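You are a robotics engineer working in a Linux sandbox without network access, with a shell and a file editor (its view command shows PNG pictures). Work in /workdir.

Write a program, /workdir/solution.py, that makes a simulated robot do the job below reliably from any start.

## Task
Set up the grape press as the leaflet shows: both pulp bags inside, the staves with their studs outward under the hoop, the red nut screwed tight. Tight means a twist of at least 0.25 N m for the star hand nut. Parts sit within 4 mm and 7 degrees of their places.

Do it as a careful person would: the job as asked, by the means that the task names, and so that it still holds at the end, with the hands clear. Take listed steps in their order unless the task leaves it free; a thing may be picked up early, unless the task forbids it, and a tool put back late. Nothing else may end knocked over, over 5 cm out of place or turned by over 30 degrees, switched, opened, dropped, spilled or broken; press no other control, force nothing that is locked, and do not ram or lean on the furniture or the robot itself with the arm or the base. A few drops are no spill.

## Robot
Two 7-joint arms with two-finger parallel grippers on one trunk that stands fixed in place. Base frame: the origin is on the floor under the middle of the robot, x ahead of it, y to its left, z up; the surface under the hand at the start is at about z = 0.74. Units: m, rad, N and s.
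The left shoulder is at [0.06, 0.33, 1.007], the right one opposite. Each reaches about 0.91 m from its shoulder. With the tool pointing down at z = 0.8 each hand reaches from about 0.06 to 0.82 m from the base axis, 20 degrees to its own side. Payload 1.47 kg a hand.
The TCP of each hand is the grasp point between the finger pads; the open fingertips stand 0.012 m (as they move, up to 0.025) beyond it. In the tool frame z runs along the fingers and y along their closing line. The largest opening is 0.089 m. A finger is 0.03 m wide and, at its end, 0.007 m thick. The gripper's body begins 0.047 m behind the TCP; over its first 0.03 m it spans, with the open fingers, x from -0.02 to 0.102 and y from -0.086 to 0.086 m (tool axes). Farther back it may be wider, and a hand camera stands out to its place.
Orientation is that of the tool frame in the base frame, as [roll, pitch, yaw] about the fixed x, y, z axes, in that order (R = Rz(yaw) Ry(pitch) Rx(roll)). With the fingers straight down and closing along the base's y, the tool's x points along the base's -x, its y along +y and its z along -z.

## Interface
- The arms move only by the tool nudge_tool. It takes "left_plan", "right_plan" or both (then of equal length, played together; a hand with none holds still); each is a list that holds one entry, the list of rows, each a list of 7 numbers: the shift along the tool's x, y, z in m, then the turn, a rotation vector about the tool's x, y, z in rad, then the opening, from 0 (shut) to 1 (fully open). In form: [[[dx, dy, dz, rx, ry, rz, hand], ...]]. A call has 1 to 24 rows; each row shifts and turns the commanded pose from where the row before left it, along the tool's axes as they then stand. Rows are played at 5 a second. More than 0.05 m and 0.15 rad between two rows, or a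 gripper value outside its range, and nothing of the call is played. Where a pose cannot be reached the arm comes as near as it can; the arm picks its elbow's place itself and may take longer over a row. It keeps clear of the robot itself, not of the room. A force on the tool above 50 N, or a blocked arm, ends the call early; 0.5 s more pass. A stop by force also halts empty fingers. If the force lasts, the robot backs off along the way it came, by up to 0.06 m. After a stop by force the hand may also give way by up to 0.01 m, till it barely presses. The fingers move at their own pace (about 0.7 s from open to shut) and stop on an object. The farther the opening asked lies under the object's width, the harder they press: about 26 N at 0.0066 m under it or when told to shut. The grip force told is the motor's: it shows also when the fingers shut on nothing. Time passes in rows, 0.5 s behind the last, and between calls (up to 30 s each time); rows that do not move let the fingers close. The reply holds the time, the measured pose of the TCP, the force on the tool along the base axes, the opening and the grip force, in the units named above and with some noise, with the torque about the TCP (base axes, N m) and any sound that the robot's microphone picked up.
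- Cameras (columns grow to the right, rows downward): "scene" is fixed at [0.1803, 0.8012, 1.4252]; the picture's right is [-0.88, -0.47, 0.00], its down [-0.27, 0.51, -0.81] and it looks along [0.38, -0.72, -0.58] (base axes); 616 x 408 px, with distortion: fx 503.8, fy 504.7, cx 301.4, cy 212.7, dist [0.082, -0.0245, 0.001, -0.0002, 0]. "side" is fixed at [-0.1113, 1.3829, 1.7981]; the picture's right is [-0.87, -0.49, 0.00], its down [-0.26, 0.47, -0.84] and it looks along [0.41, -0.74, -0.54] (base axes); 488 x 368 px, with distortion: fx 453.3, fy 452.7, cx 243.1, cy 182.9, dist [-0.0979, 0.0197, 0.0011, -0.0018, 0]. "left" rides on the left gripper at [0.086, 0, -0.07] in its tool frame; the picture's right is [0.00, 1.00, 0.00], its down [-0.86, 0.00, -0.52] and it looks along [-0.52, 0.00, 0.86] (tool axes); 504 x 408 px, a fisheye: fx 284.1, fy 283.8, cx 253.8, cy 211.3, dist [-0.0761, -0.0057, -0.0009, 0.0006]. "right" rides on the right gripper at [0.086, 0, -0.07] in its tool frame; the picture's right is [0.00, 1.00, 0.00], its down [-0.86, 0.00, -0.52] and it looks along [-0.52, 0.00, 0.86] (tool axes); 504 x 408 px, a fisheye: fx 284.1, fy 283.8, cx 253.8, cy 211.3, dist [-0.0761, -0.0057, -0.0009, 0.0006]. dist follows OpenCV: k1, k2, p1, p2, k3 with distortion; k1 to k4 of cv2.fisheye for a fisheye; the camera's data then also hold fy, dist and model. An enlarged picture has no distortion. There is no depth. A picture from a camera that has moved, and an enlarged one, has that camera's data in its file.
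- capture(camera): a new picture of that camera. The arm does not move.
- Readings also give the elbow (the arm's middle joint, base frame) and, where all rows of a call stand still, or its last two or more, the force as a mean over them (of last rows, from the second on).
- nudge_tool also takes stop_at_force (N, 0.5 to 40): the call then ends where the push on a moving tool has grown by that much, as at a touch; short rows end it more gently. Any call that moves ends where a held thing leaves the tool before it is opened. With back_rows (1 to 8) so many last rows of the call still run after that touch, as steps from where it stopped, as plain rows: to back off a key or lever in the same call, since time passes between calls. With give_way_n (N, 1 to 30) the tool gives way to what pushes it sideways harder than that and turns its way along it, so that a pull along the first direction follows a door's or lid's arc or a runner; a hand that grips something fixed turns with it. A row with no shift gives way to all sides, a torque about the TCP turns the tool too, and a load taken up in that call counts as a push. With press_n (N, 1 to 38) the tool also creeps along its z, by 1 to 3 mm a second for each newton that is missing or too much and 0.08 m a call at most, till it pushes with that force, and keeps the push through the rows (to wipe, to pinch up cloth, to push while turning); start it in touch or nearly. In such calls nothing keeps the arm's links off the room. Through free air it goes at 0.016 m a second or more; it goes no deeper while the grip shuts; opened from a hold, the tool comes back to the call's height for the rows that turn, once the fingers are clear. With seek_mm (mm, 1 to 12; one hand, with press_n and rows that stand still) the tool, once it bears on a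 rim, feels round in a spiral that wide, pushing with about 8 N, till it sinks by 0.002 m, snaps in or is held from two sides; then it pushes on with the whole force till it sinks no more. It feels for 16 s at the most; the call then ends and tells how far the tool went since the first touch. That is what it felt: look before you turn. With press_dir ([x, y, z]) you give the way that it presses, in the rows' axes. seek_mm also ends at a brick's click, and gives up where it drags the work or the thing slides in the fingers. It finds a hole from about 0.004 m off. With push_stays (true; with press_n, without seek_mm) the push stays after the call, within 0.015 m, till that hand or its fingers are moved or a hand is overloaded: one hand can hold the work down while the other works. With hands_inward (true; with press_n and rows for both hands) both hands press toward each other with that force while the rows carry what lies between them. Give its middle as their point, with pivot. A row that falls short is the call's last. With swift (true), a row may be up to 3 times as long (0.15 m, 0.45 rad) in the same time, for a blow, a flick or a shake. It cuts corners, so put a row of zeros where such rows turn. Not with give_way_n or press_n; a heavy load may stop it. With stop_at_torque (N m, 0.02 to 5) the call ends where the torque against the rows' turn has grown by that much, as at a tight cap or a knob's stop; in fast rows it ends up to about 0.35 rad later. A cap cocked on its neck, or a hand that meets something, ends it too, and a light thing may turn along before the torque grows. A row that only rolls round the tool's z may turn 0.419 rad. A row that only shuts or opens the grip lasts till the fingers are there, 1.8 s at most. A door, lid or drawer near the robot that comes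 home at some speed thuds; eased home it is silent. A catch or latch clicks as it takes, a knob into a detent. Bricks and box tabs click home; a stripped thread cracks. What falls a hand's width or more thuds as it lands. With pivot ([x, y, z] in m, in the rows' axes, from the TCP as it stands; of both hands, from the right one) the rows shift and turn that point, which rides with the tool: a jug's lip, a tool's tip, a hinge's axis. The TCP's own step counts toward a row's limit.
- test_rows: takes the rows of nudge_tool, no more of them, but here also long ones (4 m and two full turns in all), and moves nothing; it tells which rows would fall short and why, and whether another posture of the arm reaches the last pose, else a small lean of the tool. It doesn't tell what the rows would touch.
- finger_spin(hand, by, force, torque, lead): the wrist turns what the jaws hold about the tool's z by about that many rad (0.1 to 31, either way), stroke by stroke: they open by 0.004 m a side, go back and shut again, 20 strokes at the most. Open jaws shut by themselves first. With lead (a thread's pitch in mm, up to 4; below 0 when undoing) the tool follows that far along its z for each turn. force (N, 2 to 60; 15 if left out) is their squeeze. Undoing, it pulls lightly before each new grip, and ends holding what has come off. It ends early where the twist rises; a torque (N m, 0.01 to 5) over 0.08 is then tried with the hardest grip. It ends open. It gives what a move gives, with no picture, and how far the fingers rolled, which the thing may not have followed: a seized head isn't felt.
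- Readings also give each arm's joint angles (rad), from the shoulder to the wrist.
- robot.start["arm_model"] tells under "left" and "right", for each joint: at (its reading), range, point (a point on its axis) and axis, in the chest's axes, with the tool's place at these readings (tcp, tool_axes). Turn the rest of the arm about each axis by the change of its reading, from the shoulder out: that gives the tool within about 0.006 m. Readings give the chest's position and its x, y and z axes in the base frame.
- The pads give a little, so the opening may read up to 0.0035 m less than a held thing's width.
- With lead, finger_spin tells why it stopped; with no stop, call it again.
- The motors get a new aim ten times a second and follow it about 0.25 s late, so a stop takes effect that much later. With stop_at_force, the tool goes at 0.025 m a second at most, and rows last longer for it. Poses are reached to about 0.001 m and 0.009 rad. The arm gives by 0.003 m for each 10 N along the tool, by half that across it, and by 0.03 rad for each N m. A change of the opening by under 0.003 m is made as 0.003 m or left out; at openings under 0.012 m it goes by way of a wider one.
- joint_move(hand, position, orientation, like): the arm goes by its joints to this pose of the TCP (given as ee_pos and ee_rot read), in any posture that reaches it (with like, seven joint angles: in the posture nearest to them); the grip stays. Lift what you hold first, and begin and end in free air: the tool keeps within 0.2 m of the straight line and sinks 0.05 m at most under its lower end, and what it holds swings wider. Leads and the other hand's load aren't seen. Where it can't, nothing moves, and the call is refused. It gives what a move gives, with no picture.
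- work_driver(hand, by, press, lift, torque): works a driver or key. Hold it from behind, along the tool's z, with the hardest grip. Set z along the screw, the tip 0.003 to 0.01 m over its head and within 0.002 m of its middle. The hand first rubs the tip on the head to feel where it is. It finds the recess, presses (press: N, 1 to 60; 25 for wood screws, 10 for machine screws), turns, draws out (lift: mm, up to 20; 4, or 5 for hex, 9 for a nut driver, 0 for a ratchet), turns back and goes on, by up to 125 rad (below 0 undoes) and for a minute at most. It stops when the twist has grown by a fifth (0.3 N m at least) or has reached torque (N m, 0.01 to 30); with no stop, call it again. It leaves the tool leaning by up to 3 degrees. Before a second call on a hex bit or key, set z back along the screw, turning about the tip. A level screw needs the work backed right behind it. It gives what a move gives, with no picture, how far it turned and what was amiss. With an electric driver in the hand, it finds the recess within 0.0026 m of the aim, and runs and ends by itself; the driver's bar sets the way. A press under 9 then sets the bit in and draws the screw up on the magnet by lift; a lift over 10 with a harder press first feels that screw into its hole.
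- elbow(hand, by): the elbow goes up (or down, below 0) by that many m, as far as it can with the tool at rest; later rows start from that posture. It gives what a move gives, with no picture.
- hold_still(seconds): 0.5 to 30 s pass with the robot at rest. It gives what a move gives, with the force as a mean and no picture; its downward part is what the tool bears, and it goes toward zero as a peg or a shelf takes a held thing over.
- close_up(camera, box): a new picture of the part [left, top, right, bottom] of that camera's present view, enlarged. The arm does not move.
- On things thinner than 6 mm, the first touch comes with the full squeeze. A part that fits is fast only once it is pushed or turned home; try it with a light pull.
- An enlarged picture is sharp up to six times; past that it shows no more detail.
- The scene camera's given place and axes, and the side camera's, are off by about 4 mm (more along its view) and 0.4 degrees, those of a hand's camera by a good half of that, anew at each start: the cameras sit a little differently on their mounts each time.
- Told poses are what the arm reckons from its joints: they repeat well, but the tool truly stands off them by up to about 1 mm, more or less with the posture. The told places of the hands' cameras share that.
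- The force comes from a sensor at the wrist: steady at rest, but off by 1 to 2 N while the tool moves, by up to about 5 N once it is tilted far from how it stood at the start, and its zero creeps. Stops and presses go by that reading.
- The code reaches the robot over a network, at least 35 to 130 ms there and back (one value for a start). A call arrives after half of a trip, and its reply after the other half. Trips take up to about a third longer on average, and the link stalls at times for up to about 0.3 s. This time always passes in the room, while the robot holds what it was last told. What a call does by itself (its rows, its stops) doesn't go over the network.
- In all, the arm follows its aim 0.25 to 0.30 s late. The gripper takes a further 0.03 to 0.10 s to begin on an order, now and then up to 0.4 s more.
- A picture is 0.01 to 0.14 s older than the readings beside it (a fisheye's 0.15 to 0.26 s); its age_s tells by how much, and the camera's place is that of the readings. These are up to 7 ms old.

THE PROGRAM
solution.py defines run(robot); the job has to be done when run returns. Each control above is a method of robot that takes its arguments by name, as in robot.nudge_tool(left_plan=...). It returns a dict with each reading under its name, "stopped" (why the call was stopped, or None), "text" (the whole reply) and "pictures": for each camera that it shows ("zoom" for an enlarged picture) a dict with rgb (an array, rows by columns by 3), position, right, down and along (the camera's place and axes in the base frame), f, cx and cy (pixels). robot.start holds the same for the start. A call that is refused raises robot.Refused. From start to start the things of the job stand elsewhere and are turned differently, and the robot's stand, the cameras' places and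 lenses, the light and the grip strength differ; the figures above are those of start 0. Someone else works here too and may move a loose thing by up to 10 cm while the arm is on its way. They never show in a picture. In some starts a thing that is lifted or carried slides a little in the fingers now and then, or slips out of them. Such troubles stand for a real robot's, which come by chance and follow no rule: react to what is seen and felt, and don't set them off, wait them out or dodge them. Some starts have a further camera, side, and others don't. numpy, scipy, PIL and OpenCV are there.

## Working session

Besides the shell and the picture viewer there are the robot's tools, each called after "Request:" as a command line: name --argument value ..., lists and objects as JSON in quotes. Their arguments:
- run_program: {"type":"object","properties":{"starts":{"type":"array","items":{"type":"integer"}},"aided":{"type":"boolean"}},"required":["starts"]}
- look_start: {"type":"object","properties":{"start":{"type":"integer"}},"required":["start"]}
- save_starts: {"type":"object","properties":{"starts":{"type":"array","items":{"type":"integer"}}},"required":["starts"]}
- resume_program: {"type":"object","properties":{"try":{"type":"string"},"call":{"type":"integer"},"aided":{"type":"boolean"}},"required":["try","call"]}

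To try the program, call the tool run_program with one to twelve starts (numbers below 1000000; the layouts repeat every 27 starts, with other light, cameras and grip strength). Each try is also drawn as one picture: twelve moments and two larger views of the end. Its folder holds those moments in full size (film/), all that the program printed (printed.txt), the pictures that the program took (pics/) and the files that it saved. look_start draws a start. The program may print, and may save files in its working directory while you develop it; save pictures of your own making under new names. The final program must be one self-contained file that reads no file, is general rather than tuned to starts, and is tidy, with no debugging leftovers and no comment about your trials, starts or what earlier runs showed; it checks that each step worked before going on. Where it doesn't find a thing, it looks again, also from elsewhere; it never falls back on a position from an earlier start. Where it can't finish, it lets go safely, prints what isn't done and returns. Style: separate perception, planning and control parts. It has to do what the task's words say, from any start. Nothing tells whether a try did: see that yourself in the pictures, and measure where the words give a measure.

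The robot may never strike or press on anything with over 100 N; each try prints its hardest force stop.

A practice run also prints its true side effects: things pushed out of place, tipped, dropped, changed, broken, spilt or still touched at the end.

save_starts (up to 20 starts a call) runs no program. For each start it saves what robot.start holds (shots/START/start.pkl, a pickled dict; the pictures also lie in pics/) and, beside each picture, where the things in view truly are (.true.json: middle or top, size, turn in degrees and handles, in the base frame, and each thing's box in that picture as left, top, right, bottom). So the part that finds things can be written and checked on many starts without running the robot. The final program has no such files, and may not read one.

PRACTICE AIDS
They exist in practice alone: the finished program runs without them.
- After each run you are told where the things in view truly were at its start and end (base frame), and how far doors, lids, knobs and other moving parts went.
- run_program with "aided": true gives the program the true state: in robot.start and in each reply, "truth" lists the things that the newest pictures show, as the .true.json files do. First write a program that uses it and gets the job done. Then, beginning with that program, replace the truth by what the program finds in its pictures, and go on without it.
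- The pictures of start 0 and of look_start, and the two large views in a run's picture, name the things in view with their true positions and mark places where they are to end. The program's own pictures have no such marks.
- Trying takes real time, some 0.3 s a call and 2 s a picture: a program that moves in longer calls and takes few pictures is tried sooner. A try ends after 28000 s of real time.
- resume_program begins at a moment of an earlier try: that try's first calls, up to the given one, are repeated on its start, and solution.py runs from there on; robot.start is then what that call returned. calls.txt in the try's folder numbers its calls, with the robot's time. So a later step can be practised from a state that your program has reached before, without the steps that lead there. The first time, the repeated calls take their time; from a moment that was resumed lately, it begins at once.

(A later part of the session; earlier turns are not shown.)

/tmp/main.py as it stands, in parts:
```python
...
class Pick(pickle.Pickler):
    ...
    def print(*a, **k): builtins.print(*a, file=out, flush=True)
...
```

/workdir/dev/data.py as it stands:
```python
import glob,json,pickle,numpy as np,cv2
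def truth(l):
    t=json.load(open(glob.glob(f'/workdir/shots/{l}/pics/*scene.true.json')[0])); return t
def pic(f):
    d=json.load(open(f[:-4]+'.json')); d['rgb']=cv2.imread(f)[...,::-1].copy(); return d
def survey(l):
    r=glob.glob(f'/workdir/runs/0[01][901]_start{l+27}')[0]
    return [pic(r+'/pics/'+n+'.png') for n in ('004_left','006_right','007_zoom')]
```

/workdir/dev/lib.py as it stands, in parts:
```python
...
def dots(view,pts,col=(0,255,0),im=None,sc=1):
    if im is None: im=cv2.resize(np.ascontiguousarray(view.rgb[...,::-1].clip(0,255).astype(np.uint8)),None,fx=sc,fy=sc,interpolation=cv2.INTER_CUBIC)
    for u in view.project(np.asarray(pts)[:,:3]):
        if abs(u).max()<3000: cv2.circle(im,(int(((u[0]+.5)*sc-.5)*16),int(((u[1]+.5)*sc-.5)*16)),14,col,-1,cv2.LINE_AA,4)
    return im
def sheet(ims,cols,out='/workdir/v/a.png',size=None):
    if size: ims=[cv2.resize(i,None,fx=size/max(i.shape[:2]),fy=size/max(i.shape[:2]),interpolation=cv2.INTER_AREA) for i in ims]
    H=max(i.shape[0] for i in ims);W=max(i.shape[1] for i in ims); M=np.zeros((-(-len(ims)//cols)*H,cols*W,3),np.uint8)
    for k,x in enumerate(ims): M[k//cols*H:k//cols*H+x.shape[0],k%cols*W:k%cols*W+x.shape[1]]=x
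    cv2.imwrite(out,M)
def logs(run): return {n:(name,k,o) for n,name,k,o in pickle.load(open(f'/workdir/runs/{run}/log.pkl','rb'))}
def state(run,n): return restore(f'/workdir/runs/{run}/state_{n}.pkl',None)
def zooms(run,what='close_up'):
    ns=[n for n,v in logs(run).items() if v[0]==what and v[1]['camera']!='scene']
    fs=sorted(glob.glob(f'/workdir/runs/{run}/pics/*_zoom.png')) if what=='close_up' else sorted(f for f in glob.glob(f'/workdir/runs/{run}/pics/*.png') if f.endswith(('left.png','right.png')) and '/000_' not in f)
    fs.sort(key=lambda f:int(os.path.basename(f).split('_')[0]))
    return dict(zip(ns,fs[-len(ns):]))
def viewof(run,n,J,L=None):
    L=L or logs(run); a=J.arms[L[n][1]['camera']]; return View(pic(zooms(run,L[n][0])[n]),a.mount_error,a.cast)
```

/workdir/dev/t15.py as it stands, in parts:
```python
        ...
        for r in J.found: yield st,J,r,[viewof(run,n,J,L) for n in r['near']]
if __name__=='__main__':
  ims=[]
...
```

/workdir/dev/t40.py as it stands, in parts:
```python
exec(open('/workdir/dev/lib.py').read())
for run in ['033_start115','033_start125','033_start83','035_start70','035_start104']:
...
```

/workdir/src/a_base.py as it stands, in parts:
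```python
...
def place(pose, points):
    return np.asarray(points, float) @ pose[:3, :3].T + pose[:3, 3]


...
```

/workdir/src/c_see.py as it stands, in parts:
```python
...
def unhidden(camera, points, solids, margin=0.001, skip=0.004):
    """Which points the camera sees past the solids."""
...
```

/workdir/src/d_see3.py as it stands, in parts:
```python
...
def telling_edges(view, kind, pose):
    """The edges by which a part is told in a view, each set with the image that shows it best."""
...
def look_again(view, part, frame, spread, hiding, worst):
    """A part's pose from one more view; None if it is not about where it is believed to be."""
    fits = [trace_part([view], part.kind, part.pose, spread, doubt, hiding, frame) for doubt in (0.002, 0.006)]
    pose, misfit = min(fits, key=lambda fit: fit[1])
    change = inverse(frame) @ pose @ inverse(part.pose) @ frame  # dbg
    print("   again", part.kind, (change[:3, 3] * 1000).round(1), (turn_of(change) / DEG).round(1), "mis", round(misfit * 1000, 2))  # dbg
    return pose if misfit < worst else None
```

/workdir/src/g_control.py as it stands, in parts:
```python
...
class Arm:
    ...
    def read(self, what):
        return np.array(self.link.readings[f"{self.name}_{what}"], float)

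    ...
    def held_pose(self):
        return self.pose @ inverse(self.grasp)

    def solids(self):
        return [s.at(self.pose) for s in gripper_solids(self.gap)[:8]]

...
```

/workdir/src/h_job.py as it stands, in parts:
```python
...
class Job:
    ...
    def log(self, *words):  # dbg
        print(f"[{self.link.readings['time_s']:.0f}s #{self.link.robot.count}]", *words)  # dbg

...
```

View /workdir/v/a.png

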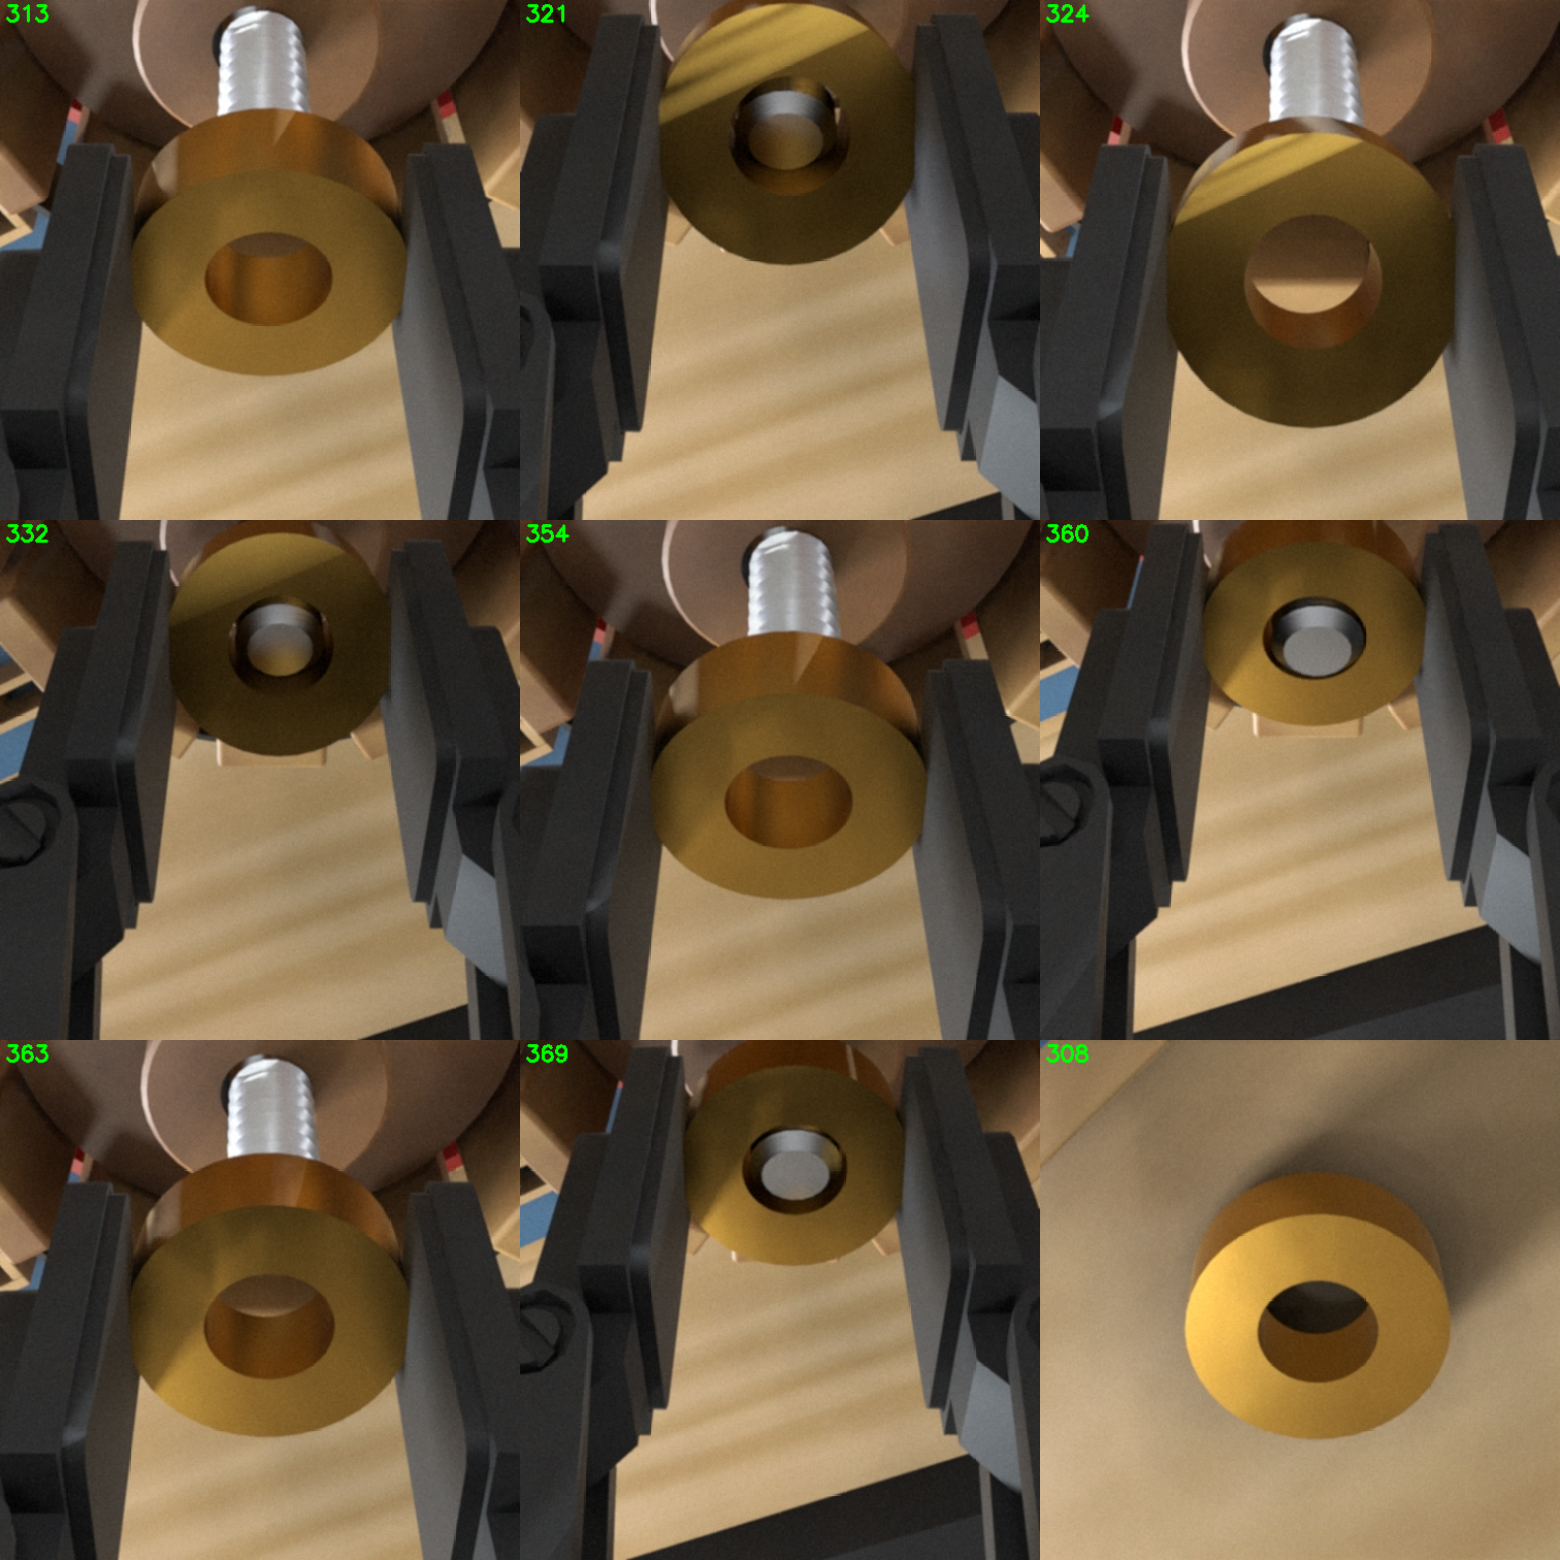

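```bash
cd /workdir && for r in runs/0[23]*_start*; do [ -f $r/dbg.txt ] && awk -v r=$(basename $r) '/checkpoint fetched washer/{p=1;s="";next} p&&/again washer/{s=$0} p&&/lowered/{sub(/.*again washer/,"",s); l=$0; sub(/.*lowered/,"",l); sub(/\].*/,"]",l); print r, s, "->", l; p=0}' $r/dbg.txt; done | cut -c1-120; cat src/d_see3.py
```

```text
026_start100  [ 0.5 -0.   0.2] [ 0.  -0.3  0. ] mis 0.74 ->  [-0.5  0.4 -0.5]
026_start104  [-0.5  0.   2.2] [-0.  -0.6  0. ] mis 1.18 ->  [ 0.   0.4 25.7]
033_start115  [ 0.  -0.   1.3] [ 0. -0. -0.] mis 1.55 ->  [ 0.  -0.5  0.7]
033_start125  [ 0.1 -0.   0.6] [ 0.  -0.3  0. ] mis 0.78 ->  [ 0.  -0.6 -0.1]
033_start83  [-0.7  0.   0.1] [-0.   0.1 -0. ] mis 0.97 ->  [ 0.3 -0.1 -0.5]
033_start89  [0.2 0.  0.4] [-0.  -0.3 -0. ] mis 0.75 ->  [-0.3  0.4 -0.3]
033_start93  [-0.3 -0.   1.6] [ 0.  -0.9  0. ] mis 0.95 ->  [-0.  -0.  -1.8]
038_start135  [ 4.   0.  -3.7] [-0.  -0.5 -0. ] mis 1.36 ->  [ 0.4 -0.2  3.9]
038_start136  [-3.5 -0.   5.8] [ 0.  -2.5  0. ] mis 1.21 ->  [-0.3 -0.5 25. ]
038_start136  [-0.5 -0.   1.5] [ 0.  -0.9  0. ] mis 0.75 ->  [-0.7 -0.4 26.1]
038_start136  [-1.5 -0.   3.5] [ 0.  -1.2 -0. ] mis 1.15 ->  [-1.2  0.  24.3]
038_start136  [-2.7 -0.   3.6] [ 0.  -1.6  0. ] mis 1.07 ->  [-0.1  0.4 27.4]
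038_start136  [-2. -0.  4.] [ 0.  -1.6  0. ] mis 1.03 ->  [ 0.3  0.5 26.7]
038_start136  [-1.7 -0.   2.2] [ 0.  -0.6 -0. ] mis 0.88 ->  [ 0.3  0.6 -1.2]
038_start138  [0.6 0.  0.6] [-0.   0.3 -0. ] mis 0.71 ->  [0.6 0.8 0.2]
038_start145  [ 0.2  0.  -0.5] [-0.  -0.5 -0. ] mis 1.17 ->  [ 0.4 -0.1 -0.4]
038_start151  [ 0.4 -0.   0.6] [ 0.  -0.6  0. ] mis 1.04 ->  [-0.3 -0.6 -1. ]
038_start155  [1.2 0.  0.7] [-0.  -2.2 -0. ] mis 0.5 ->  [1.2 0.  0.2]


# -------------------------------------------------------------------------- loose parts

APPARENT_AREA = {"bag": 0.0035, "plate": 0.0085, "washer": 0.00065, "nut": 0.0011}


def landing(view, pixel, height, supports):
    """The point on a pixel's line of sight that is a height above the mat, or above one of the supports."""
    points = np.linspace(view.pose[:3, 3], view.on_level(pixel, MAT_Z + height), 150)
    is_borne = np.any([s.distance(points - height * UP) < 0.003 for s in supports] + [np.arange(150) == 149], 0)
    return points[is_borne.argmax()]


def spot(views, kind, press, ignored, supports):
    """Where wide views show patches of a kind's colour and size, the likeliest first."""
    found = []
    for view in views:
        for outline in blobs(view, kind, ignored):
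            point = landing(view, outline.mean(0), CORNERS[kind][:, 2].max() / 2, supports)
            sight = point - view.pose[:3, 3]
            area = cv2.contourArea(outline) * (norm(sight) / view.focal[0]) ** 2
            doubt = abs(np.log(area / APPARENT_AREA[kind])) + 1 + unit(sight)[2]
            x, y, _ = place(inverse(press), point)
            if doubt < 1.0 and TABLE_X[0] < x < TABLE_X[1] and abs(y) < TABLE_Y[1]:
                found.append((doubt, point))
    points = []
    for _, point in sorted(found, key=lambda one: one[0]):
        if all(norm(point - other) > 0.04 for other in points):
            points.append(point)
    return points


def rough_poses(views, kind, press, ignored, supports):
    """Where a part of this kind may lie, by wide views, the likeliest first."""
    if kind == "hoop":
        return find_hoops(views, press, ignored)
    return [shift(*point - CORNERS[kind][:, 2].max() / 2 * UP) for point in spot(views, kind, press, ignored, supports)]


def attitudes(kind):
    """Ways in which a part may lie, to start a fit from."""
    turns, eighths = ([spin(z=a) for a in np.arange(count) * 2 * np.pi / count] for count in (4, 8))
    if kind == "bag":
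        return eighths + [turn @ spin(y=tip) for turn in eighths[:4] for tip in (np.pi / 2, -np.pi / 2)]
    if kind == "plate":
        return [np.eye(4)] + [turn @ spin(y=tilt) for tilt, ways in ((8 * DEG, turns), (28 * DEG, eighths), (55 * DEG, eighths)) for turn in ways]
    tilts = [np.eye(4)] + [turn @ spin(y=40 * DEG) @ inverse(turn) for turn in turns]
    on_edge = [turn @ spin(y=np.pi / 2) @ spin(z=np.pi / 4) for turn in eighths[:4]]
    return on_edge + (tilts if kind == "washer" else [tilt @ turn for tilt in tilts for turn in eighths[:2]])


CLOTH_CELL = 0.004


def cloth_mask(view, press):
    """Where a view shows the red cloth that lies on the table."""
    red = view.mask("pan") & ~covered(view, [cylinder(PAN_RADIUS + 0.006, 0, PAN_HEIGHT).at(press)])
    return cv2.morphologyEx(red.astype(np.uint8), cv2.MORPH_OPEN, np.ones((5, 5), np.uint8))


def cloth_beside(views, part, press):
    """The cells round a part that some view shows as cloth and none as free."""
    span = pair(part.radius() + 0.01)
    cells = np.vstack([level_grid(shift(*part.middle()[:2]), span, span, z, CLOTH_CELL).reshape(-1, 3)
                       for z in np.arange(TABLE_Z, part.corners()[:, 2].max() + 0.01, CLOTH_CELL)])
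    is_red = np.array([view.sample(cloth_mask(view, press), cells) > 0.5 for view in views])
    cells, is_red = cells[is_red.any(0)], is_red[:, is_red.any(0)]
    is_free = np.any([~red & unhidden(view, cells, part.solids()) for view, red in zip(views, is_red)]
                     + [solid.distance(cells) < 0.002 for solid in part.solids()], 0)
    return cells[~is_free]


def sight_part(view, part, press, ignored):
    """Lines of sight round the patch of the part's colour that is nearest to where it is expected."""
    expected = tuple(view.project(part.middle()))
    scale = norm(part.middle() - view.pose[:3, 3]) / view.focal[0]
    outlines = blobs(view, part.kind, ignored, 0.15 * APPARENT_AREA[part.kind] / scale ** 2)
    outline = max(outlines, key=lambda o: cv2.pointPolygonTest(o, expected, True), default=np.zeros((0, 2)))
    if part.kind != "nut":
        outline = outline[cv2.dilate(cloth_mask(view, press), np.ones((15, 15), np.uint8))[tuple(outline[:, ::-1].astype(int).T)] == 0]
    return free_rays(view, outline, ignored)


def meeting_point(sightings):
    """The point nearest to the middle lines of sight."""
    across = [np.eye(3) - np.outer(*2 * [unit(rays.max(0) + rays.min(0))]) for _, rays in sightings]
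    return np.linalg.solve(sum(across), sum(a @ view.pose[:3, 3] for a, (view, _) in zip(across, sightings)))


def sightings_of(views, part, press, ignored, hiding):
    """Each view with its lines of sight that graze the part, not something before it; None if they are too few."""
    sightings = [(view, sight_part(view, part, press, ignored)) for view in views]
    if min(len(rays) for _, rays in sightings) < 20:
        return None
    middle, kept = meeting_point(sightings), []
    for view, rays in sightings:
        eye = view.pose[:3, 3]
        kept.append((view, rays[unhidden(view, eye + rays * (rays @ (middle - eye))[:, None], hiding, 0.0025)]))
    return kept if min(len(rays) for _, rays in kept) >= 20 else None


RIMS = {"washer": [(WASHER_RADIUS, WASHER_HEIGHT), (HOLE_RADIUS, WASHER_HEIGHT)],
        "plate": [(PLATE_RADIUS, PLATE_DISC), (HOLE_RADIUS, PLATE_HEIGHT)]}


def rim_edges(view, kind, pose):
    """The upper rim and the hole of a round part, and as much of its lower rim as the view shows."""
    radius, eye = RIMS[kind][0][0], place(inverse(pose), view.pose[:3, 3])
    lower = circle_edges(radius, 0.002 * (kind == "plate"), 40, True)
    lower = lower[((eye - lower[:, :3]) * lower[:, :3]).sum(1) > 0.15 * radius * norm(eye)]
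    return np.vstack([circle_edges(*rim, 50, True) for rim in RIMS[kind]] + [lower])


def telling_edges(view, kind, pose):
    """The edges by which a part is told in a view, each set with the image that shows it best."""
    red, green, blue = np.moveaxis(view.rgb, 2, 0)
    if kind == "hoop":
        handles = np.vstack([box_edges(view, pose, handle, [0.002] * 3) for handle in HANDLES])
        return [(band_edges(view, pose), -40 * np.log(view.rgb.max(-1) + 5)), (handles, view.rgb)]
    if kind in RIMS:
        edges = rim_edges(view, kind, pose)
        return [(edges[unhidden(view, place(pose, edges[:, :3]), Part(kind, pose).solids()[1:])], view.rgb)]
    image = np.minimum(red, blue) - 0.5 * green if kind == "bag" else red - 1.3 * green
    return [(hull_edges(view, pose, PIECES[kind]), image)]


def trace_part(views, kind, pose, spread, doubt, hiding=(), frame=None):
    """A part's pose by its edges, from a guess within `doubt`; and the misfit."""
    sets = [(view, image, edges[unhidden(view, place(pose, edges[:, :3]), hiding)])
            for view in views for edges, image in telling_edges(view, kind, pose)]
    pose, share = fit_pose(*zip(*sets), pose, spread, reaches_for(views[0], pose[:3, 3], doubt), frame)
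    return pose, 0.002 * (1 - share)


def refit(sightings, kind, pose, spread):
    """A part's pose, from a near guess; and the misfit. Shiny round parts are told by their edges."""
    if kind not in RIMS:
        return fit_outline(sightings, PIECES[kind], pose, spread)
    return trace_part([view for view, _ in sightings], kind, pose, np.multiply(spread, [1, 1, 1, 1, 1, 0]),
                      0.0025 if kind == "washer" else 0.005)


def right_way_up(sightings, nut, spread, supports):
    """A nut looks much the same upside down; of the two poses, the one that fits and rests on something."""
    twins = [refit(sightings, "nut", nut @ shift(z=WING_MIDDLE) @ spin(x=a) @ shift(z=-WING_MIDDLE), spread) for a in (0, np.pi)]
    print("   twins", [(round(tilt_of(p) / DEG), round(m * 1000, 2), round(1000 * clearance(place(p, CORNERS["nut"]), supports), 1)) for p, m in twins])  # dbg
    return min(twins, key=lambda fit: fit[1] + 0.06 * abs(clearance(place(fit[0], CORNERS["nut"]), supports)))


def fit_part(sightings, kind, supports):
    """A loose part's pose from two close views; and the misfit."""
    middle, height, spread = meeting_point(sightings), CORNERS[kind][:, 2].max(), [0.02] * 3 + [0.6] * 3
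    thinned = [(view, rays[::3]) for view, rays in sightings]
    starts = [shift(*middle) @ attitude @ shift(z=-height / 2) for attitude in attitudes(kind)]
    shapes = [PIECES[kind]] + (kind == "washer") * [[circle(WASHER_RADIUS, WASHER_HEIGHT)]]
    first = spread[:3] + [0.1] * 3 if kind == "plate" else spread
    fits = sorted((fit_outline(thinned, shape, start, first, 14) for start in starts for shape in shapes), key=lambda fit: fit[1])
    poses = [pose if pose[2, 2] > 0 or kind == "nut" else pose @ shift(z=height) @ spin(x=np.pi) for pose, _ in fits]
    pose, misfit = min((refit(sightings, kind, pose, spread) for pose in poses[:10 if kind in RIMS else 2]),
                       key=lambda fit: fit[1])
    if kind == "nut":
        pose, misfit = right_way_up(sightings, pose, spread, supports)
    if tilt_of(pose) < 3.5 * DEG:
        pose = turned(pose, swing(pose[:3, 2], UP), place(pose, height * UP))
        pose, misfit = refit(sightings, kind, pose, [0.02, 0.02, 0.02, 0, 0, 0.6])
    return pose, misfit


def fit_hoop(views, press, ignored):
    """The pose of a hoop that lies about level, from two close views; and the misfit."""
    poses = find_hoops(views, press, ignored)
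    if not poses:
        return None, np.inf
    pose, misfit = trace_part(views, "hoop", poses[0], [0.005] * 3 + [0.05] * 3, 0.005)
    return levelled(pose) if tilt_of(pose) < 1.5 * DEG else pose, misfit


def fit_leaning(views, part, ignored, hiding):
    """The pose of the hoop or the plate where it leans or rests on other things; and the misfit."""
    if part.kind == "hoop":
        images = [dark_lines(view, ignored, 0.014 * view.focal[0] / norm(part.middle() - view.pose[:3, 3])) for view in views]
        starts = [hoop_on(views, ring) for ring in find_rings(views, images, HOOP_RADIUS, part.middle())]
    else:
        starts = [ring @ shift(z=-PLATE_DISC) for ring in find_rings(views, [outlines_image(v) for v in views], PLATE_RADIUS, part.middle())]
    fits, spread = [], [0.008] * 3 + [0.15] * 3
    for start in starts:
        for doubt in (0.009, 0.004):
            fits.append(trace_part(views, part.kind, start, spread, doubt, hiding))
            start = fits[-1][0]
    return min(fits, key=lambda fit: fit[1] + (part.kind == "plate" and not shows_wood(views, fit[0], hiding)))


def shows_wood(views, plate, hiding):
    """Whether the face of a plate at this pose is in sight, and is of wood."""
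    face = place(plate, np.vstack([circle(radius, PLATE_DISC, 24) for radius in (0.03, 0.04, 0.047)]))
    wood = np.concatenate([view.sample(view.mask("stave"), face[unhidden(view, face, hiding) & view.shows(view.project(face))])
                           for view in views])
    return wood.sum() > 0.65 * len(wood) + 8


WORST_MISFIT = {"bag": 0.0016, "hoop": 0.0012, "plate": 0.0011, "washer": 0.0013, "nut": 0.0009}
WORST_GLIMPSE = 0.0015


def recognise(views, part, press, ignored, hiding):
    """A loose part's pose from two close views of where it is expected; None if they don't show it."""
    if part.kind == "hoop":
        pose, misfit = fit_hoop(views, press, ignored)
    else:
        sightings = sightings_of(views, part, press, ignored, hiding)
        supports = hiding + [s.at(press) for s in FIXTURES["table"] + FIXTURES["board"]]
        pose, misfit = fit_part(sightings, part.kind, supports) if sightings else (None, np.inf)
    if part.kind in ("hoop", "plate") and misfit > 0.7 * WORST_MISFIT[part.kind]:
        pose, misfit = min((pose, misfit), fit_leaning(views, part, ignored, hiding), key=lambda fit: fit[1])
    if pose is not None: print("   recognise", part.kind, pose[:3, 3].round(4), "yaw", round(bearing(pose[:, 0]) / DEG, 1), "tilt", round(tilt_of(pose) / DEG, 1), "mis", round(misfit * 1000, 2))  # dbg
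    return pose if misfit < WORST_MISFIT[part.kind] and (part.kind != "plate" or shows_wood(views, pose, hiding)) else None


def see_offered(views, bag, press, hiding):
    """The pose of a bag that one hand holds out to the other, from the views of both."""
    sightings = sightings_of(views, bag, press, (), hiding)
    if sightings:
        pose, misfit = fit_outline(sightings, PIECES["bag"], bag.pose, [0.01, 0.01, 0.003, 0.01, 0.01, 0.2])
        print("   offered", ((inverse(bag.pose) @ pose)[:3, 3] * 1000).round(1), (turn_of(inverse(bag.pose) @ pose) / DEG).round(1), "mis", round(misfit * 1000, 2))  # dbg
        if misfit < WORST_MISFIT["bag"]:
            return pose
    return bag.pose


def look_again(view, part, frame, spread, hiding, worst):
    """A part's pose from one more view; None if it is not about where it is believed to be."""
    fits = [trace_part([view], part.kind, part.pose, spread, doubt, hiding, frame) for doubt in (0.002, 0.006)]
    pose, misfit = min(fits, key=lambda fit: fit[1])
    change = inverse(frame) @ pose @ inverse(part.pose) @ frame  # dbg
    print("   again", part.kind, (change[:3, 3] * 1000).round(1), (turn_of(change) / DEG).round(1), "mis", round(misfit * 1000, 2))  # dbg
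    return pose if misfit < worst else None
```

```bash
cd /workdir && cat src/c_see.py; grep -n -i "washer" src/b_kit.py src/d_see2.py src/f_plan2.py
```

```text
# ======================================================================================
# Perception
# ======================================================================================

TABLE_TINT = np.array([0.20, -0.32])  # log(red / green) and log(blue / green) of the table top


class Camera:
    """A pinhole or fisheye lens at a pose; x is the picture's right, y its down."""

    def __init__(self, picture):
        u, _, vt = np.linalg.svd(np.array([picture[k] for k in ("right", "down", "along")], float).T)
        self.pose = shift(*picture["position"])
        self.pose[:3, :3] = u @ vt
        self.focal = np.array([picture["f"], picture.get("fy", picture["f"])])
        self.centre = np.array([picture["cx"], picture["cy"]])
        self.fisheye = picture["dist"] if picture.get("model") == "fisheye" else None
        self.size = np.array(picture["rgb"].shape[1::-1])

    def at(self, pose):
        other = copy.copy(self)
        other.pose = pose
        return other

    def stretch(self, angle):
        return 1 + sum(k * angle ** (2 * i + 2) for i, k in enumerate(self.fisheye))

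    def project(self, points):
        local = (np.asarray(points, float) - self.pose[:3, 3]) @ self.pose[:3, :3]
        if self.fisheye is None:
            return local[..., :2] / np.maximum(local[..., 2:], 1e-6) * self.focal + self.centre
        angle = np.minimum(np.arctan2(norm(local[..., :2], axis=-1, keepdims=True), local[..., 2:]), 1.6)
        return unit(local[..., :2]) * angle * self.stretch(angle) * self.focal + self.centre

    def rays(self, pixels):
        flat = (np.asarray(pixels, float) - self.centre) / self.focal
        radius = norm(flat, axis=-1, keepdims=True)
        angle = np.arctan(radius)
        if self.fisheye is not None:
            for _ in range(15):
                angle = radius / self.stretch(angle)
        return np.concatenate([unit(flat) * np.sin(angle), np.cos(angle)], -1) @ self.pose[:3, :3].T

    def on_level(self, pixels, z):
        rays = self.rays(pixels)
        return self.pose[:3, 3] + rays * (z - self.pose[2, 3]) / np.minimum(rays[..., 2:], -1e-3)

    def shows(self, pixels, border=4):
        return ((pixels > border) & (pixels < self.size - 1 - border)).all(-1)


class View(Camera):
    """A picture with its camera, corrected for how the camera sits and for its colour cast."""

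    def __init__(self, picture, mount_error=np.eye(4), cast=(0.0, 0.0)):
        super().__init__(picture)
        self.pose = self.pose @ mount_error
        gains = np.exp([-cast[0], 0, -cast[1]]).astype(np.float32)
        self.rgb = cv2.GaussianBlur(picture["rgb"].astype(np.float32), (0, 0), 0.9) * gains
        self.burnt = picture["rgb"][..., 0] > 246
        self.bluish = picture["rgb"][..., 2] > 0.93 * picture["rgb"][..., 1]
        logs = np.log(self.rgb + 2)
        self.warm, self.cool = logs[..., 0] - logs[..., 1], logs[..., 2] - logs[..., 1]

    def mask(self, kind):
        warm, cool, lit = self.warm, self.cool, self.rgb.max(-1) > 14
        if kind == "nut" and self.fisheye is None:
            found = (warm > 0.25) & (warm + cool > 0.24)
        elif kind in ("pan", "nut"):
            found = (warm > 0.50) & (warm + cool > 0.27)
        elif kind == "washer":
            found = (cool + 0.45 * warm < -0.46) | self.burnt & (warm + cool < -0.32)
        elif kind == "bag":
            found = (warm + cool > 0.13) & (warm > 0.05) & (warm < 0.62) & (cool > 0.35 * warm - 0.24)
            found |= self.burnt & self.bluish
        elif kind == "plate":
            found = (warm > 0.27) & (warm < 0.62) & (warm + cool < 0.30) & (cool + 0.45 * warm > -0.46)
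        elif kind == "mat":
            found = (warm < -0.08) & (cool > 0.0)
        else:
            found = (warm > 0.08) & (warm < 0.62) & (warm + cool < 0.13) | self.burnt
        return found & lit

    def sample(self, image, points):
        """The image's values at the points, zero where the picture does not show them."""
        pixels = self.project(points)
        return map_coordinates(image.astype(np.float32), [pixels[..., 1], pixels[..., 0]], order=1)


def colour_cast(view):
    """How far the table top's colour, the commonest warm one in a wide view, is from its usual one."""
    tints = np.stack([view.warm, view.cool], -1)[view.rgb[..., 1] > 50]
    tint = TABLE_TINT
    for reach in (0.22, 0.12, 0.08):
        near = tints[norm(tints - tint, axis=1) < reach]
        tint = np.median(near, 0) if len(near) > 500 else tint
    return tint - TABLE_TINT


def level_grid(frame, xs, ys, z, step):
    x, y = np.meshgrid(np.arange(*xs, step), np.arange(*ys, step), indexing="ij")
    return place(frame, np.stack([x, y, np.full_like(x, z)], -1))


def ring_mean(image, inner, outer):
    """The mean over a ring round each pixel."""
    span = np.arange(-int(outer), int(outer) + 1)
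    radius = np.hypot(*np.meshgrid(span, span))
    kernel = ((radius >= inner) & (radius <= outer)).astype(np.float32)
    return cv2.filter2D(image, -1, kernel / kernel.sum(), borderType=cv2.BORDER_CONSTANT)


def unhidden(camera, points, solids, margin=0.001, skip=0.004):
    """Which points the camera sees past the solids."""
    toward = unit(camera.pose[:3, 3] - points)
    steps = np.arange(skip, 0.13, 0.003)
    samples = points[:, None] + toward[:, None] * steps[:, None]
    free = np.ones(len(points), bool)
    for solid in solids:
        free[free] = solid.distance(samples[free]).min(1) > margin
    return free


# ---------------------------------------------------------------------------- outlines

OUTLINE_DIRECTIONS = circle(1.0, 0.0, 120)[:, :2]


class Screen(Solid):
    """Stands before other solids and hides them."""


def covered(view, solids):
    """The pixels in which the solids show."""
    cover = np.zeros(view.size[::-1], np.uint8)
    for solid in solids:
        pixels = np.clip(view.project(solid.surface(max(solid.half.max() / 4, 0.004))), -5000, 5000)
        cv2.fillConvexPoly(cover, cv2.convexHull(pixels.round().astype(np.int32)), int(not isinstance(solid, Screen)))
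    return cover > 0


def blobs(view, kind, ignored=(), least_area=12):
    """The pixel outlines of all patches of a kind's colour, the largest first, but for those on some solids."""
    size = 3 if view.fisheye is not None and kind in ("washer", "nut") else 5
    mask = cv2.medianBlur((view.mask(kind) & ~covered(view, ignored)).astype(np.uint8), size)
    mask = cv2.morphologyEx(mask, cv2.MORPH_CLOSE, np.ones((size, size), np.uint8))
    found = cv2.findContours(mask, cv2.RETR_EXTERNAL, cv2.CHAIN_APPROX_NONE)[0]
    found = sorted((c for c in found if cv2.contourArea(c) >= least_area), key=cv2.contourArea, reverse=True)
    return [c[:, 0].astype(np.float32) for c in found]


def free_rays(view, outline, hiding=(), count=120):
    """Lines of sight to points of an outline, but for those at the picture's border or behind some solids."""
    hidden = cv2.dilate(covered(view, hiding).astype(np.uint8), np.ones((9, 9), np.uint8))
    outline = outline[view.shows(outline, 2) & (hidden[tuple(outline[:, ::-1].astype(int).T)] == 0)]
    return view.rays(outline[::len(outline) // count + 1])


def fit_outline(sightings, pieces, pose, spread, rounds=30):
    """Fits a body, made of convex pieces, to lines of sight that graze it, given with their views.

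    `spread` tells how far the pose may be off, along and about the body's own axes.
    Gives the pose and the mean misfit in m.
    """
    middle = (np.vstack(pieces).min(0) + np.vstack(pieces).max(0)) / 2
    spread, planes = np.maximum(spread, 1e-7), []
    for view, rays in sightings:
        eye = turned(view.pose, swing(view.pose[:3, 2], unit(place(pose, middle) - view.pose[:3, 3])))
        local = rays @ eye[:3, :3]
        planes.append((inverse(eye), local[:, :2] / local[:, 2:] @ OUTLINE_DIRECTIONS.T,
                       norm(place(pose, middle) - eye[:3, 3])))

    def posed(values):
        return pose @ shift(*middle) @ offset(values * spread) @ shift(*-middle)

    def misfit(values):
        body, gaps = posed(values), []
        for to_eye, seen, distance in planes:
            corners = [place(to_eye @ body, piece) for piece in pieces]
            extents = [(c[:, :2] / np.maximum(c[:, 2:], 0.01) @ OUTLINE_DIRECTIONS.T).max(0) for c in corners]
            gaps.append(distance * np.min([(seen - extent).max(1) for extent in extents], 0))
        return np.concatenate(gaps)

    values = np.zeros(6)
    for scale in (0.004, 0.0006):
        values = least_squares(lambda x: np.append(misfit(x) / scale, 0.0005 * x / scale), values, loss="cauchy",
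                               max_nfev=rounds // 2, ftol=1e-3, diff_step=None).x
    return posed(values), np.minimum(np.abs(misfit(values)), 0.004).mean()


# ------------------------------------------------------------------------------- edges
# An edge is a row of six numbers: a point and the edge's direction there. Seen from
# the camera, the side on which the chosen colour measure is higher lies to its right.

def line_edges(start, end, count, inset=0.12):
    start, end = np.array(start, float), np.array(end, float)
    points = start + (end - start) * np.linspace(inset, 1 - inset, count)[:, None]
    return np.hstack([points, np.tile(unit(end - start), (count, 1))])


def circle_edges(radius, z, count, higher_inside):
    points = circle(radius, z, count)
    return np.hstack([points, unit(np.cross(UP, points)) * (-1 if higher_inside else 1)])


def box_edges(view, pose, solid, spacings, rounding=0.001):
    """The outline that a box of a body shows in a view, the box on its higher side."""
    eye = place(inverse(pose @ solid.pose), view.pose[:3, 3])
    core, edges = solid.half - rounding, []
    for along, (a, b) in enumerate(((1, 2), (0, 2), (0, 1))):
        for sign_a, sign_b in itertools.product((1, -1), repeat=2):
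            if (sign_a * eye[a] > core[a]) == (sign_b * eye[b] > core[b]):
                continue
            middle, direction = np.zeros(3), np.eye(3)[along]
            middle[[a, b]] = sign_a * core[a], sign_b * core[b]
            outward = unit(np.cross(direction, eye - middle))
            if outward @ middle < 0:
                outward, direction = -outward, -direction
            middle = middle + rounding * outward
            edges.append(line_edges(middle + direction * core[along], middle - direction * core[along],
                                    int(2 * core[along] / spacings[along]), 0.06))
    return place_edges(solid.pose, np.vstack(edges))


def hull_edges(view, pose, pieces, spacing=0.0015):
    """The outline that a body made of convex pieces shows in a view, the body on its higher side."""
    hulls, edges = [], []
    for piece in pieces:
        pixels = view.project(place(pose, piece)).astype(np.float32)
        order = cv2.convexHull(pixels, returnPoints=False)[:, 0]
        hulls.append(pixels[order])
        edges += [line_edges(a, b, int(norm(b - a) / spacing + 0.5), 0.2) for a, b in zip(piece[order], piece[np.roll(order, -1)])]
    edges = np.vstack(edges)
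    return edges[[all(cv2.pointPolygonTest(hull, tuple(pixel), True) < 1.0 for hull in hulls)
                  for pixel in view.project(place(pose, edges[:, :3]))]]


def place_edges(pose, edges):
    return np.hstack([place(pose, edges[:, :3]), edges[:, 3:] @ pose[:3, :3].T])


def trace_edges(camera, image, edges, reach):
    """Looks across each edge for the steepest step: a rise in a grey image, any change in a coloured one."""
    pixels = camera.project(edges[:, :3])
    along = unit(camera.project(edges[:, :3] + 1e-4 * edges[:, 3:]) - pixels)
    across = np.stack([-along[:, 1], along[:, 0]], 1)
    steps = np.arange(-reach - 1, reach + 1.01, 0.5)
    spots = (pixels[:, None, None] + across[:, None, None] * steps[:, None, None]
             + along[:, None, None] * np.array([-2.0, 0.0, 2.0])[:, None])
    layers = np.moveaxis(np.atleast_3d(image), 2, 0)
    profile = np.array([map_coordinates(layer, [spots[..., 1], spots[..., 0]], order=1, mode="nearest").mean(-1)
                        for layer in layers])
    slope = profile[..., 2:] - profile[..., :-2]
    slope = slope[0] if image.ndim == 2 else norm(slope, axis=0)
    best = np.clip(slope.argmax(1), 1, slope.shape[1] - 2)
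    before, peak, after = (slope[np.arange(len(edges)), best + k] for k in (-1, 0, 1))
    found = steps[1:-1][best] + 0.25 * np.clip((before - after) / np.minimum(before - 2 * peak + after, -1e-6), -2, 2)
    good = (peak > 1.5) & (peak >= before) & (peak >= after) & camera.shows(pixels)
    return pixels + across * found[:, None], across, good


def fit_edges(predict, images, spread, reaches, start=None):
    """Finds the numbers for which predicted edges lie on those in the images.

    predict(numbers) gives a camera and its edges for each image; `spread` tells how far
    from zero each number is expected. Gives the numbers and the share of edges that fit.
    """
    spread = np.array(spread, float)
    numbers = np.zeros(len(spread)) if start is None else np.array(start, float)
    for reach in reaches:
        traced = [trace_edges(camera, image, edges, reach) for (camera, edges), image in zip(predict(numbers), images)]

        def gaps(values):
            return np.concatenate([((camera.project(edges[:, :3]) - found) * across).sum(1)[good]
                                   for (camera, edges), (found, across, good) in zip(predict(values), traced)])

        gap = gaps(numbers)
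        slopes = np.stack([(gaps(numbers + 1e-6 * e) - gap) / 1e-6 for e in np.eye(len(numbers))], 1)
        prior, step = 2.0 / spread ** 2, np.zeros(len(numbers))
        for _ in range(8):
            weights = 1 / (1 + ((gap + slopes @ step) / max(0.6, reach / 3)) ** 2)
            step = -np.linalg.solve(slopes.T @ (slopes * weights[:, None]) + np.diag(prior),
                                    slopes.T @ (weights * gap) + prior * numbers)
        numbers = numbers + step
    shown = sum(camera.shows(camera.project(edges[:, :3])).sum() for camera, edges in predict(numbers))
    return numbers, (np.abs(gap + slopes @ step) < 1.2).sum() / max(shown, 10)


def fit_pose(views, images, edges, pose, spread, reaches, frame=None):
    """Fits a body's pose to its edges (a set for each view, in the body's frame).
    `spread` is along and about the axes of a frame, by default the body's own."""
    frame = pose if frame is None else frame
    within = inverse(frame) @ pose
    numbers, share = fit_edges(lambda x: [(v, place_edges(frame @ offset(x) @ within, e)) for v, e in zip(views, edges)],
                               images, np.maximum(spread, 1e-7), reaches)
    return frame @ offset(numbers) @ within, share


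def reaches_for(view, point, doubt):
    """Search widths in pixels that narrow down from a doubt given in m."""
    widest = max(doubt * view.focal[0] / norm(point - view.pose[:3, 3]), 3.0)
    return np.maximum(widest * np.array([1.0, 0.7, 0.45, 0.25, 0.0, 0.0]), 2.5)


# ------------------------------------------------------------------------------ the pan

def pan_edges():
    """The sockets' mouths, the outside of their ring and the rim; the tops are the brighter red."""
    inner, outer, half = SOCKET_RADIUS - SOCKET_HALF_DEPTH, SOCKET_RADIUS + SOCKET_HALF_DEPTH, SOCKET_HALF_WIDTH
    mouth = [[inner, -half, PAN_HEIGHT], [outer, -half, PAN_HEIGHT], [outer, half, PAN_HEIGHT], [inner, half, PAN_HEIGHT]]
    socket = np.vstack([line_edges(mouth[k - 1], mouth[k], 8 if k % 2 == 0 else 4, 0.2) for k in range(4)]
                       + [line_edges([RING_OUTSIDE, half, PAN_HEIGHT], [RING_OUTSIDE, -half, PAN_HEIGHT], 6)])
    return np.vstack([place_edges(spin(z=k * 30 * DEG), socket) for k in range(12)]
                     + [circle_edges(PAN_RADIUS, PAN_HEIGHT, 120, True), circle_edges(PAN_RIM_INSIDE, PAN_HEIGHT, 120, False)])


PAN_EDGES = pan_edges()


def find_press(views):
    """The press frame, roughly: the red disc that the blue mat surrounds, turned as the mat is."""
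    step, best = 0.004, (0.0, None)
    grid = level_grid(np.eye(4), (0.25, 1.05), (-0.75, 0.75), MAT_Z, step)
    mat = np.zeros(grid.shape[:2], np.float32)
    for view in views:
        blue = view.sample(view.mask("mat"), grid)
        red = view.sample(view.mask("pan"), grid + 0.7 * PAN_HEIGHT * UP)
        score = ring_mean(red, 0, PAN_RADIUS / step) * np.minimum(2 * ring_mean(blue, 0.10 / step, 0.125 / step), 1)
        peak = np.unravel_index(score.argmax(), score.shape)
        best = max(best, (score[peak], grid[peak]), key=lambda found: found[0])
        mat = np.maximum(mat, blue)
    if best[0] < 0.5:
        return None
    mat = cv2.morphologyEx((mat > 0.5).astype(np.uint8), cv2.MORPH_OPEN, np.ones((3, 3), np.uint8))
    points = grid[mat > 0][:, :2]
    points = points[(np.abs(points - best[1][:2]) < (0.23, 0.44)).all(1)]
    return shift(*best[1]) @ spin(z=wrap(cv2.minAreaRect(points.astype(np.float32))[2] * DEG, np.pi / 2))


def calibrate(views, press):
    """From close views of the bare pan: the press frame, and how the camera sits off its told place."""
    sightings = [(view, free_rays(view, outline)) for view in views for outline in blobs(view, "pan")[:1]]
    if not sightings:
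        return press, np.eye(4), 0.0
    press, _ = fit_outline(sightings, PIECES["pan"], press, [0.02, 0.02, 0, 0, 0, 0])

    def predict(x):
        edges = place_edges(press @ shift(*x[:3]) @ spin(z=x[3]), PAN_EDGES)
        return [(view.at(view.pose @ offset(x[4:])), edges) for view in views]

    spread = [0.005, 0.005, 0.00005, 0.02] + [0.002] * 3 + [0.004] * 3
    images = [view.rgb[..., 0] for view in views]
    numbers, share = fit_edges(predict, images, spread, (12, 10, 8, 6, 4, 3, 2.5, 2.5))
    return press @ shift(*numbers[:2]) @ spin(z=numbers[3]), offset(numbers[4:]), share

src/b_kit.py:30:WASHER_RADIUS, WASHER_HEIGHT = 0.017, 0.012
src/b_kit.py:48:    return {"hoop": PAN_FLOOR + STUD_HEIGHT + 0.004, "plate": plate, "washer": plate + PLATE_HEIGHT,
src/b_kit.py:49:            "nut": plate + PLATE_HEIGHT + WASHER_HEIGHT}[kind]
src/b_kit.py:89:    "washer": [cylinder(WASHER_RADIUS, 0, WASHER_HEIGHT)],
src/b_kit.py:100:    "washer": [drum(WASHER_RADIUS, 0, WASHER_HEIGHT)],
src/f_plan2.py:59:    low, width = {"plate": (0.022, 2 * HUB_RADIUS), "washer": (0.003, 2 * WASHER_RADIUS)}[kind]
src/f_plan2.py:106:        "washer": ([(h, 2 * WASHER_RADIUS, 0) for h in around], (0.003, 0.005), rolls[:3]),
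src/f_plan2.py:286:    if kind not in ("washer", "nut") or lean < MOST_LEAN - 10 * DEG:
src/f_plan2.py:295:        if not goals or kind in ("plate", "washer"):
```

```bash
cd /workdir && cat > dev/t41.py <<'E'
exec(open('/workdir/dev/lib.py').read())
import re,builtins
def cases(kind='washer'):
    for d in sorted(glob.glob('/workdir/runs/0[23]*_start*')):
        if not os.path.exists(d+'/dbg.txt') or not os.path.exists(d+'/log.pkl'): continue
        run=os.path.basename(d); txt=open(d+'/dbg.txt').read()
        ms=re.findall(r'checkpoint fetched %s call (\d+)'%kind,txt)
        if not ms: continue
        L=logs(run)
        for n in map(int,ms):
            J=state(run,n); arm=[a for a in J.arms.values() if a.held is not None][0]
            k=next((k for k in range(n+1,n+6) if k in L and L[k][0]=='close_up'),None)
            if k is None: continue
            for j in range(n+1,k+1): J.link.readings={**J.link.readings,**L[j][2]}
            if arm.gap<0.5*arm.held_gap: continue
            yield run,k,J,arm,viewof(run,k,J,L)
if __name__=='__main__':
  ims=[]
  for run,k,J,arm,view in cases():
    part=arm.held; part.pose=arm.held_pose()
    hiding=arm.solids()+J.solids(part,"table","board","pan")
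    print(run,k,'f',view.focal, 'gap',arm.gap)
    pose=look_again(view,part,arm.pose,[0.003,0,0.003,0,0.04,0],hiding,1)
    e=telling_edges(view,'washer',part.pose)[0][0]; e=e[unhidden(view,place(part.pose,e[:,:3]),hiding)]
    im=dots(view,place(part.pose,e[:,:3])); im=dots(view,place(pose,e[:,:3]),(0,0,255),im)
    cv2.putText(im,run+' %d'%k,(5,20),0,0.7,(0,255,0),2); ims.append(im)
  sheet([ims[i] for i in (1,2,7,8,9,10,11,14,15)],3,size=560)
E
python3 dev/t41.py
```

```text
026_start100 310 f [960.5 960.5] gap 0.0336
   again washer [ 0.5 -0.   0.2] [ 0.  -0.3  0. ] mis 0.74
026_start104 348 f [900.9 900.9] gap 0.0336
   again washer [-0.5  0.   2.2] [-0.  -0.6  0. ] mis 1.18
033_start115 334 f [947.1 947.1] gap 0.0328
   again washer [ 0.  -0.   1.3] [ 0. -0. -0.] mis 1.55
033_start125 320 f [994.4 994.4] gap 0.0328
   again washer [ 0.1 -0.   0.6] [ 0.  -0.3  0. ] mis 0.78
033_start83 341 f [1038.1 1038.1] gap 0.0328
   again washer [-0.7  0.   0.1] [-0.   0.1 -0. ] mis 0.97
033_start89 371 f [946.2 946.2] gap 0.0336
   again washer [0.2 0.  0.4] [-0.  -0.3 -0. ] mis 0.75
033_start93 382 f [985.7 985.7] gap 0.0341
   again washer [-0.3 -0.   1.6] [ 0.  -0.9  0. ] mis 0.95
038_start135 334 f [964.2 964.2] gap 0.0328
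   again washer [ 4.   0.  -3.7] [-0.  -0.5 -0. ] mis 1.36
038_start136 313 f [966. 966.] gap 0.0335
   again washer [-3.5 -0.   5.8] [ 0.  -2.5  0. ] mis 1.21
038_start136 354 f [964.2 964.2] gap 0.0335
   again washer [-0.5 -0.   1.5] [ 0.  -0.9  0. ] mis 0.75
038_start136 393 f [957.8 957.8] gap 0.0335
   again washer [-1.5 -0.   3.5] [ 0.  -1.2 -0. ] mis 1.15
038_start136 434 f [964.2 964.2] gap 0.034
   again washer [-2.7 -0.   3.6] [ 0.  -1.6  0. ] mis 1.07
038_start136 477 f [966. 966.] gap 0.034
   again washer [-2. -0.  4.] [ 0.  -1.6  0. ] mis 1.03
038_start136 519 f [960.5 960.5] gap 0.0333
   again washer [-1.7 -0.   2.2] [ 0.  -0.6 -0. ] mis 0.88
038_start138 316 f [958.7 958.7] gap 0.0333
   again washer [0.6 0.  0.6] [-0.   0.3 -0. ] mis 0.71
038_start145 315 f [938.4 938.4] gap 0.0337
   again washer [ 0.2  0.  -0.5] [-0.  -0.5 -0. ] mis 1.17
038_start151 318 f [968.8 968.8] gap 0.0339
   again washer [ 0.4 -0.   0.6] [ 0.  -0.6  0. ] mis 1.04
038_start155 369 f [1031.8 1031.8] gap 0.0327
   again washer [1.2 0.  0.7] [-0.  -2.2 -0. ] mis 0.5
```

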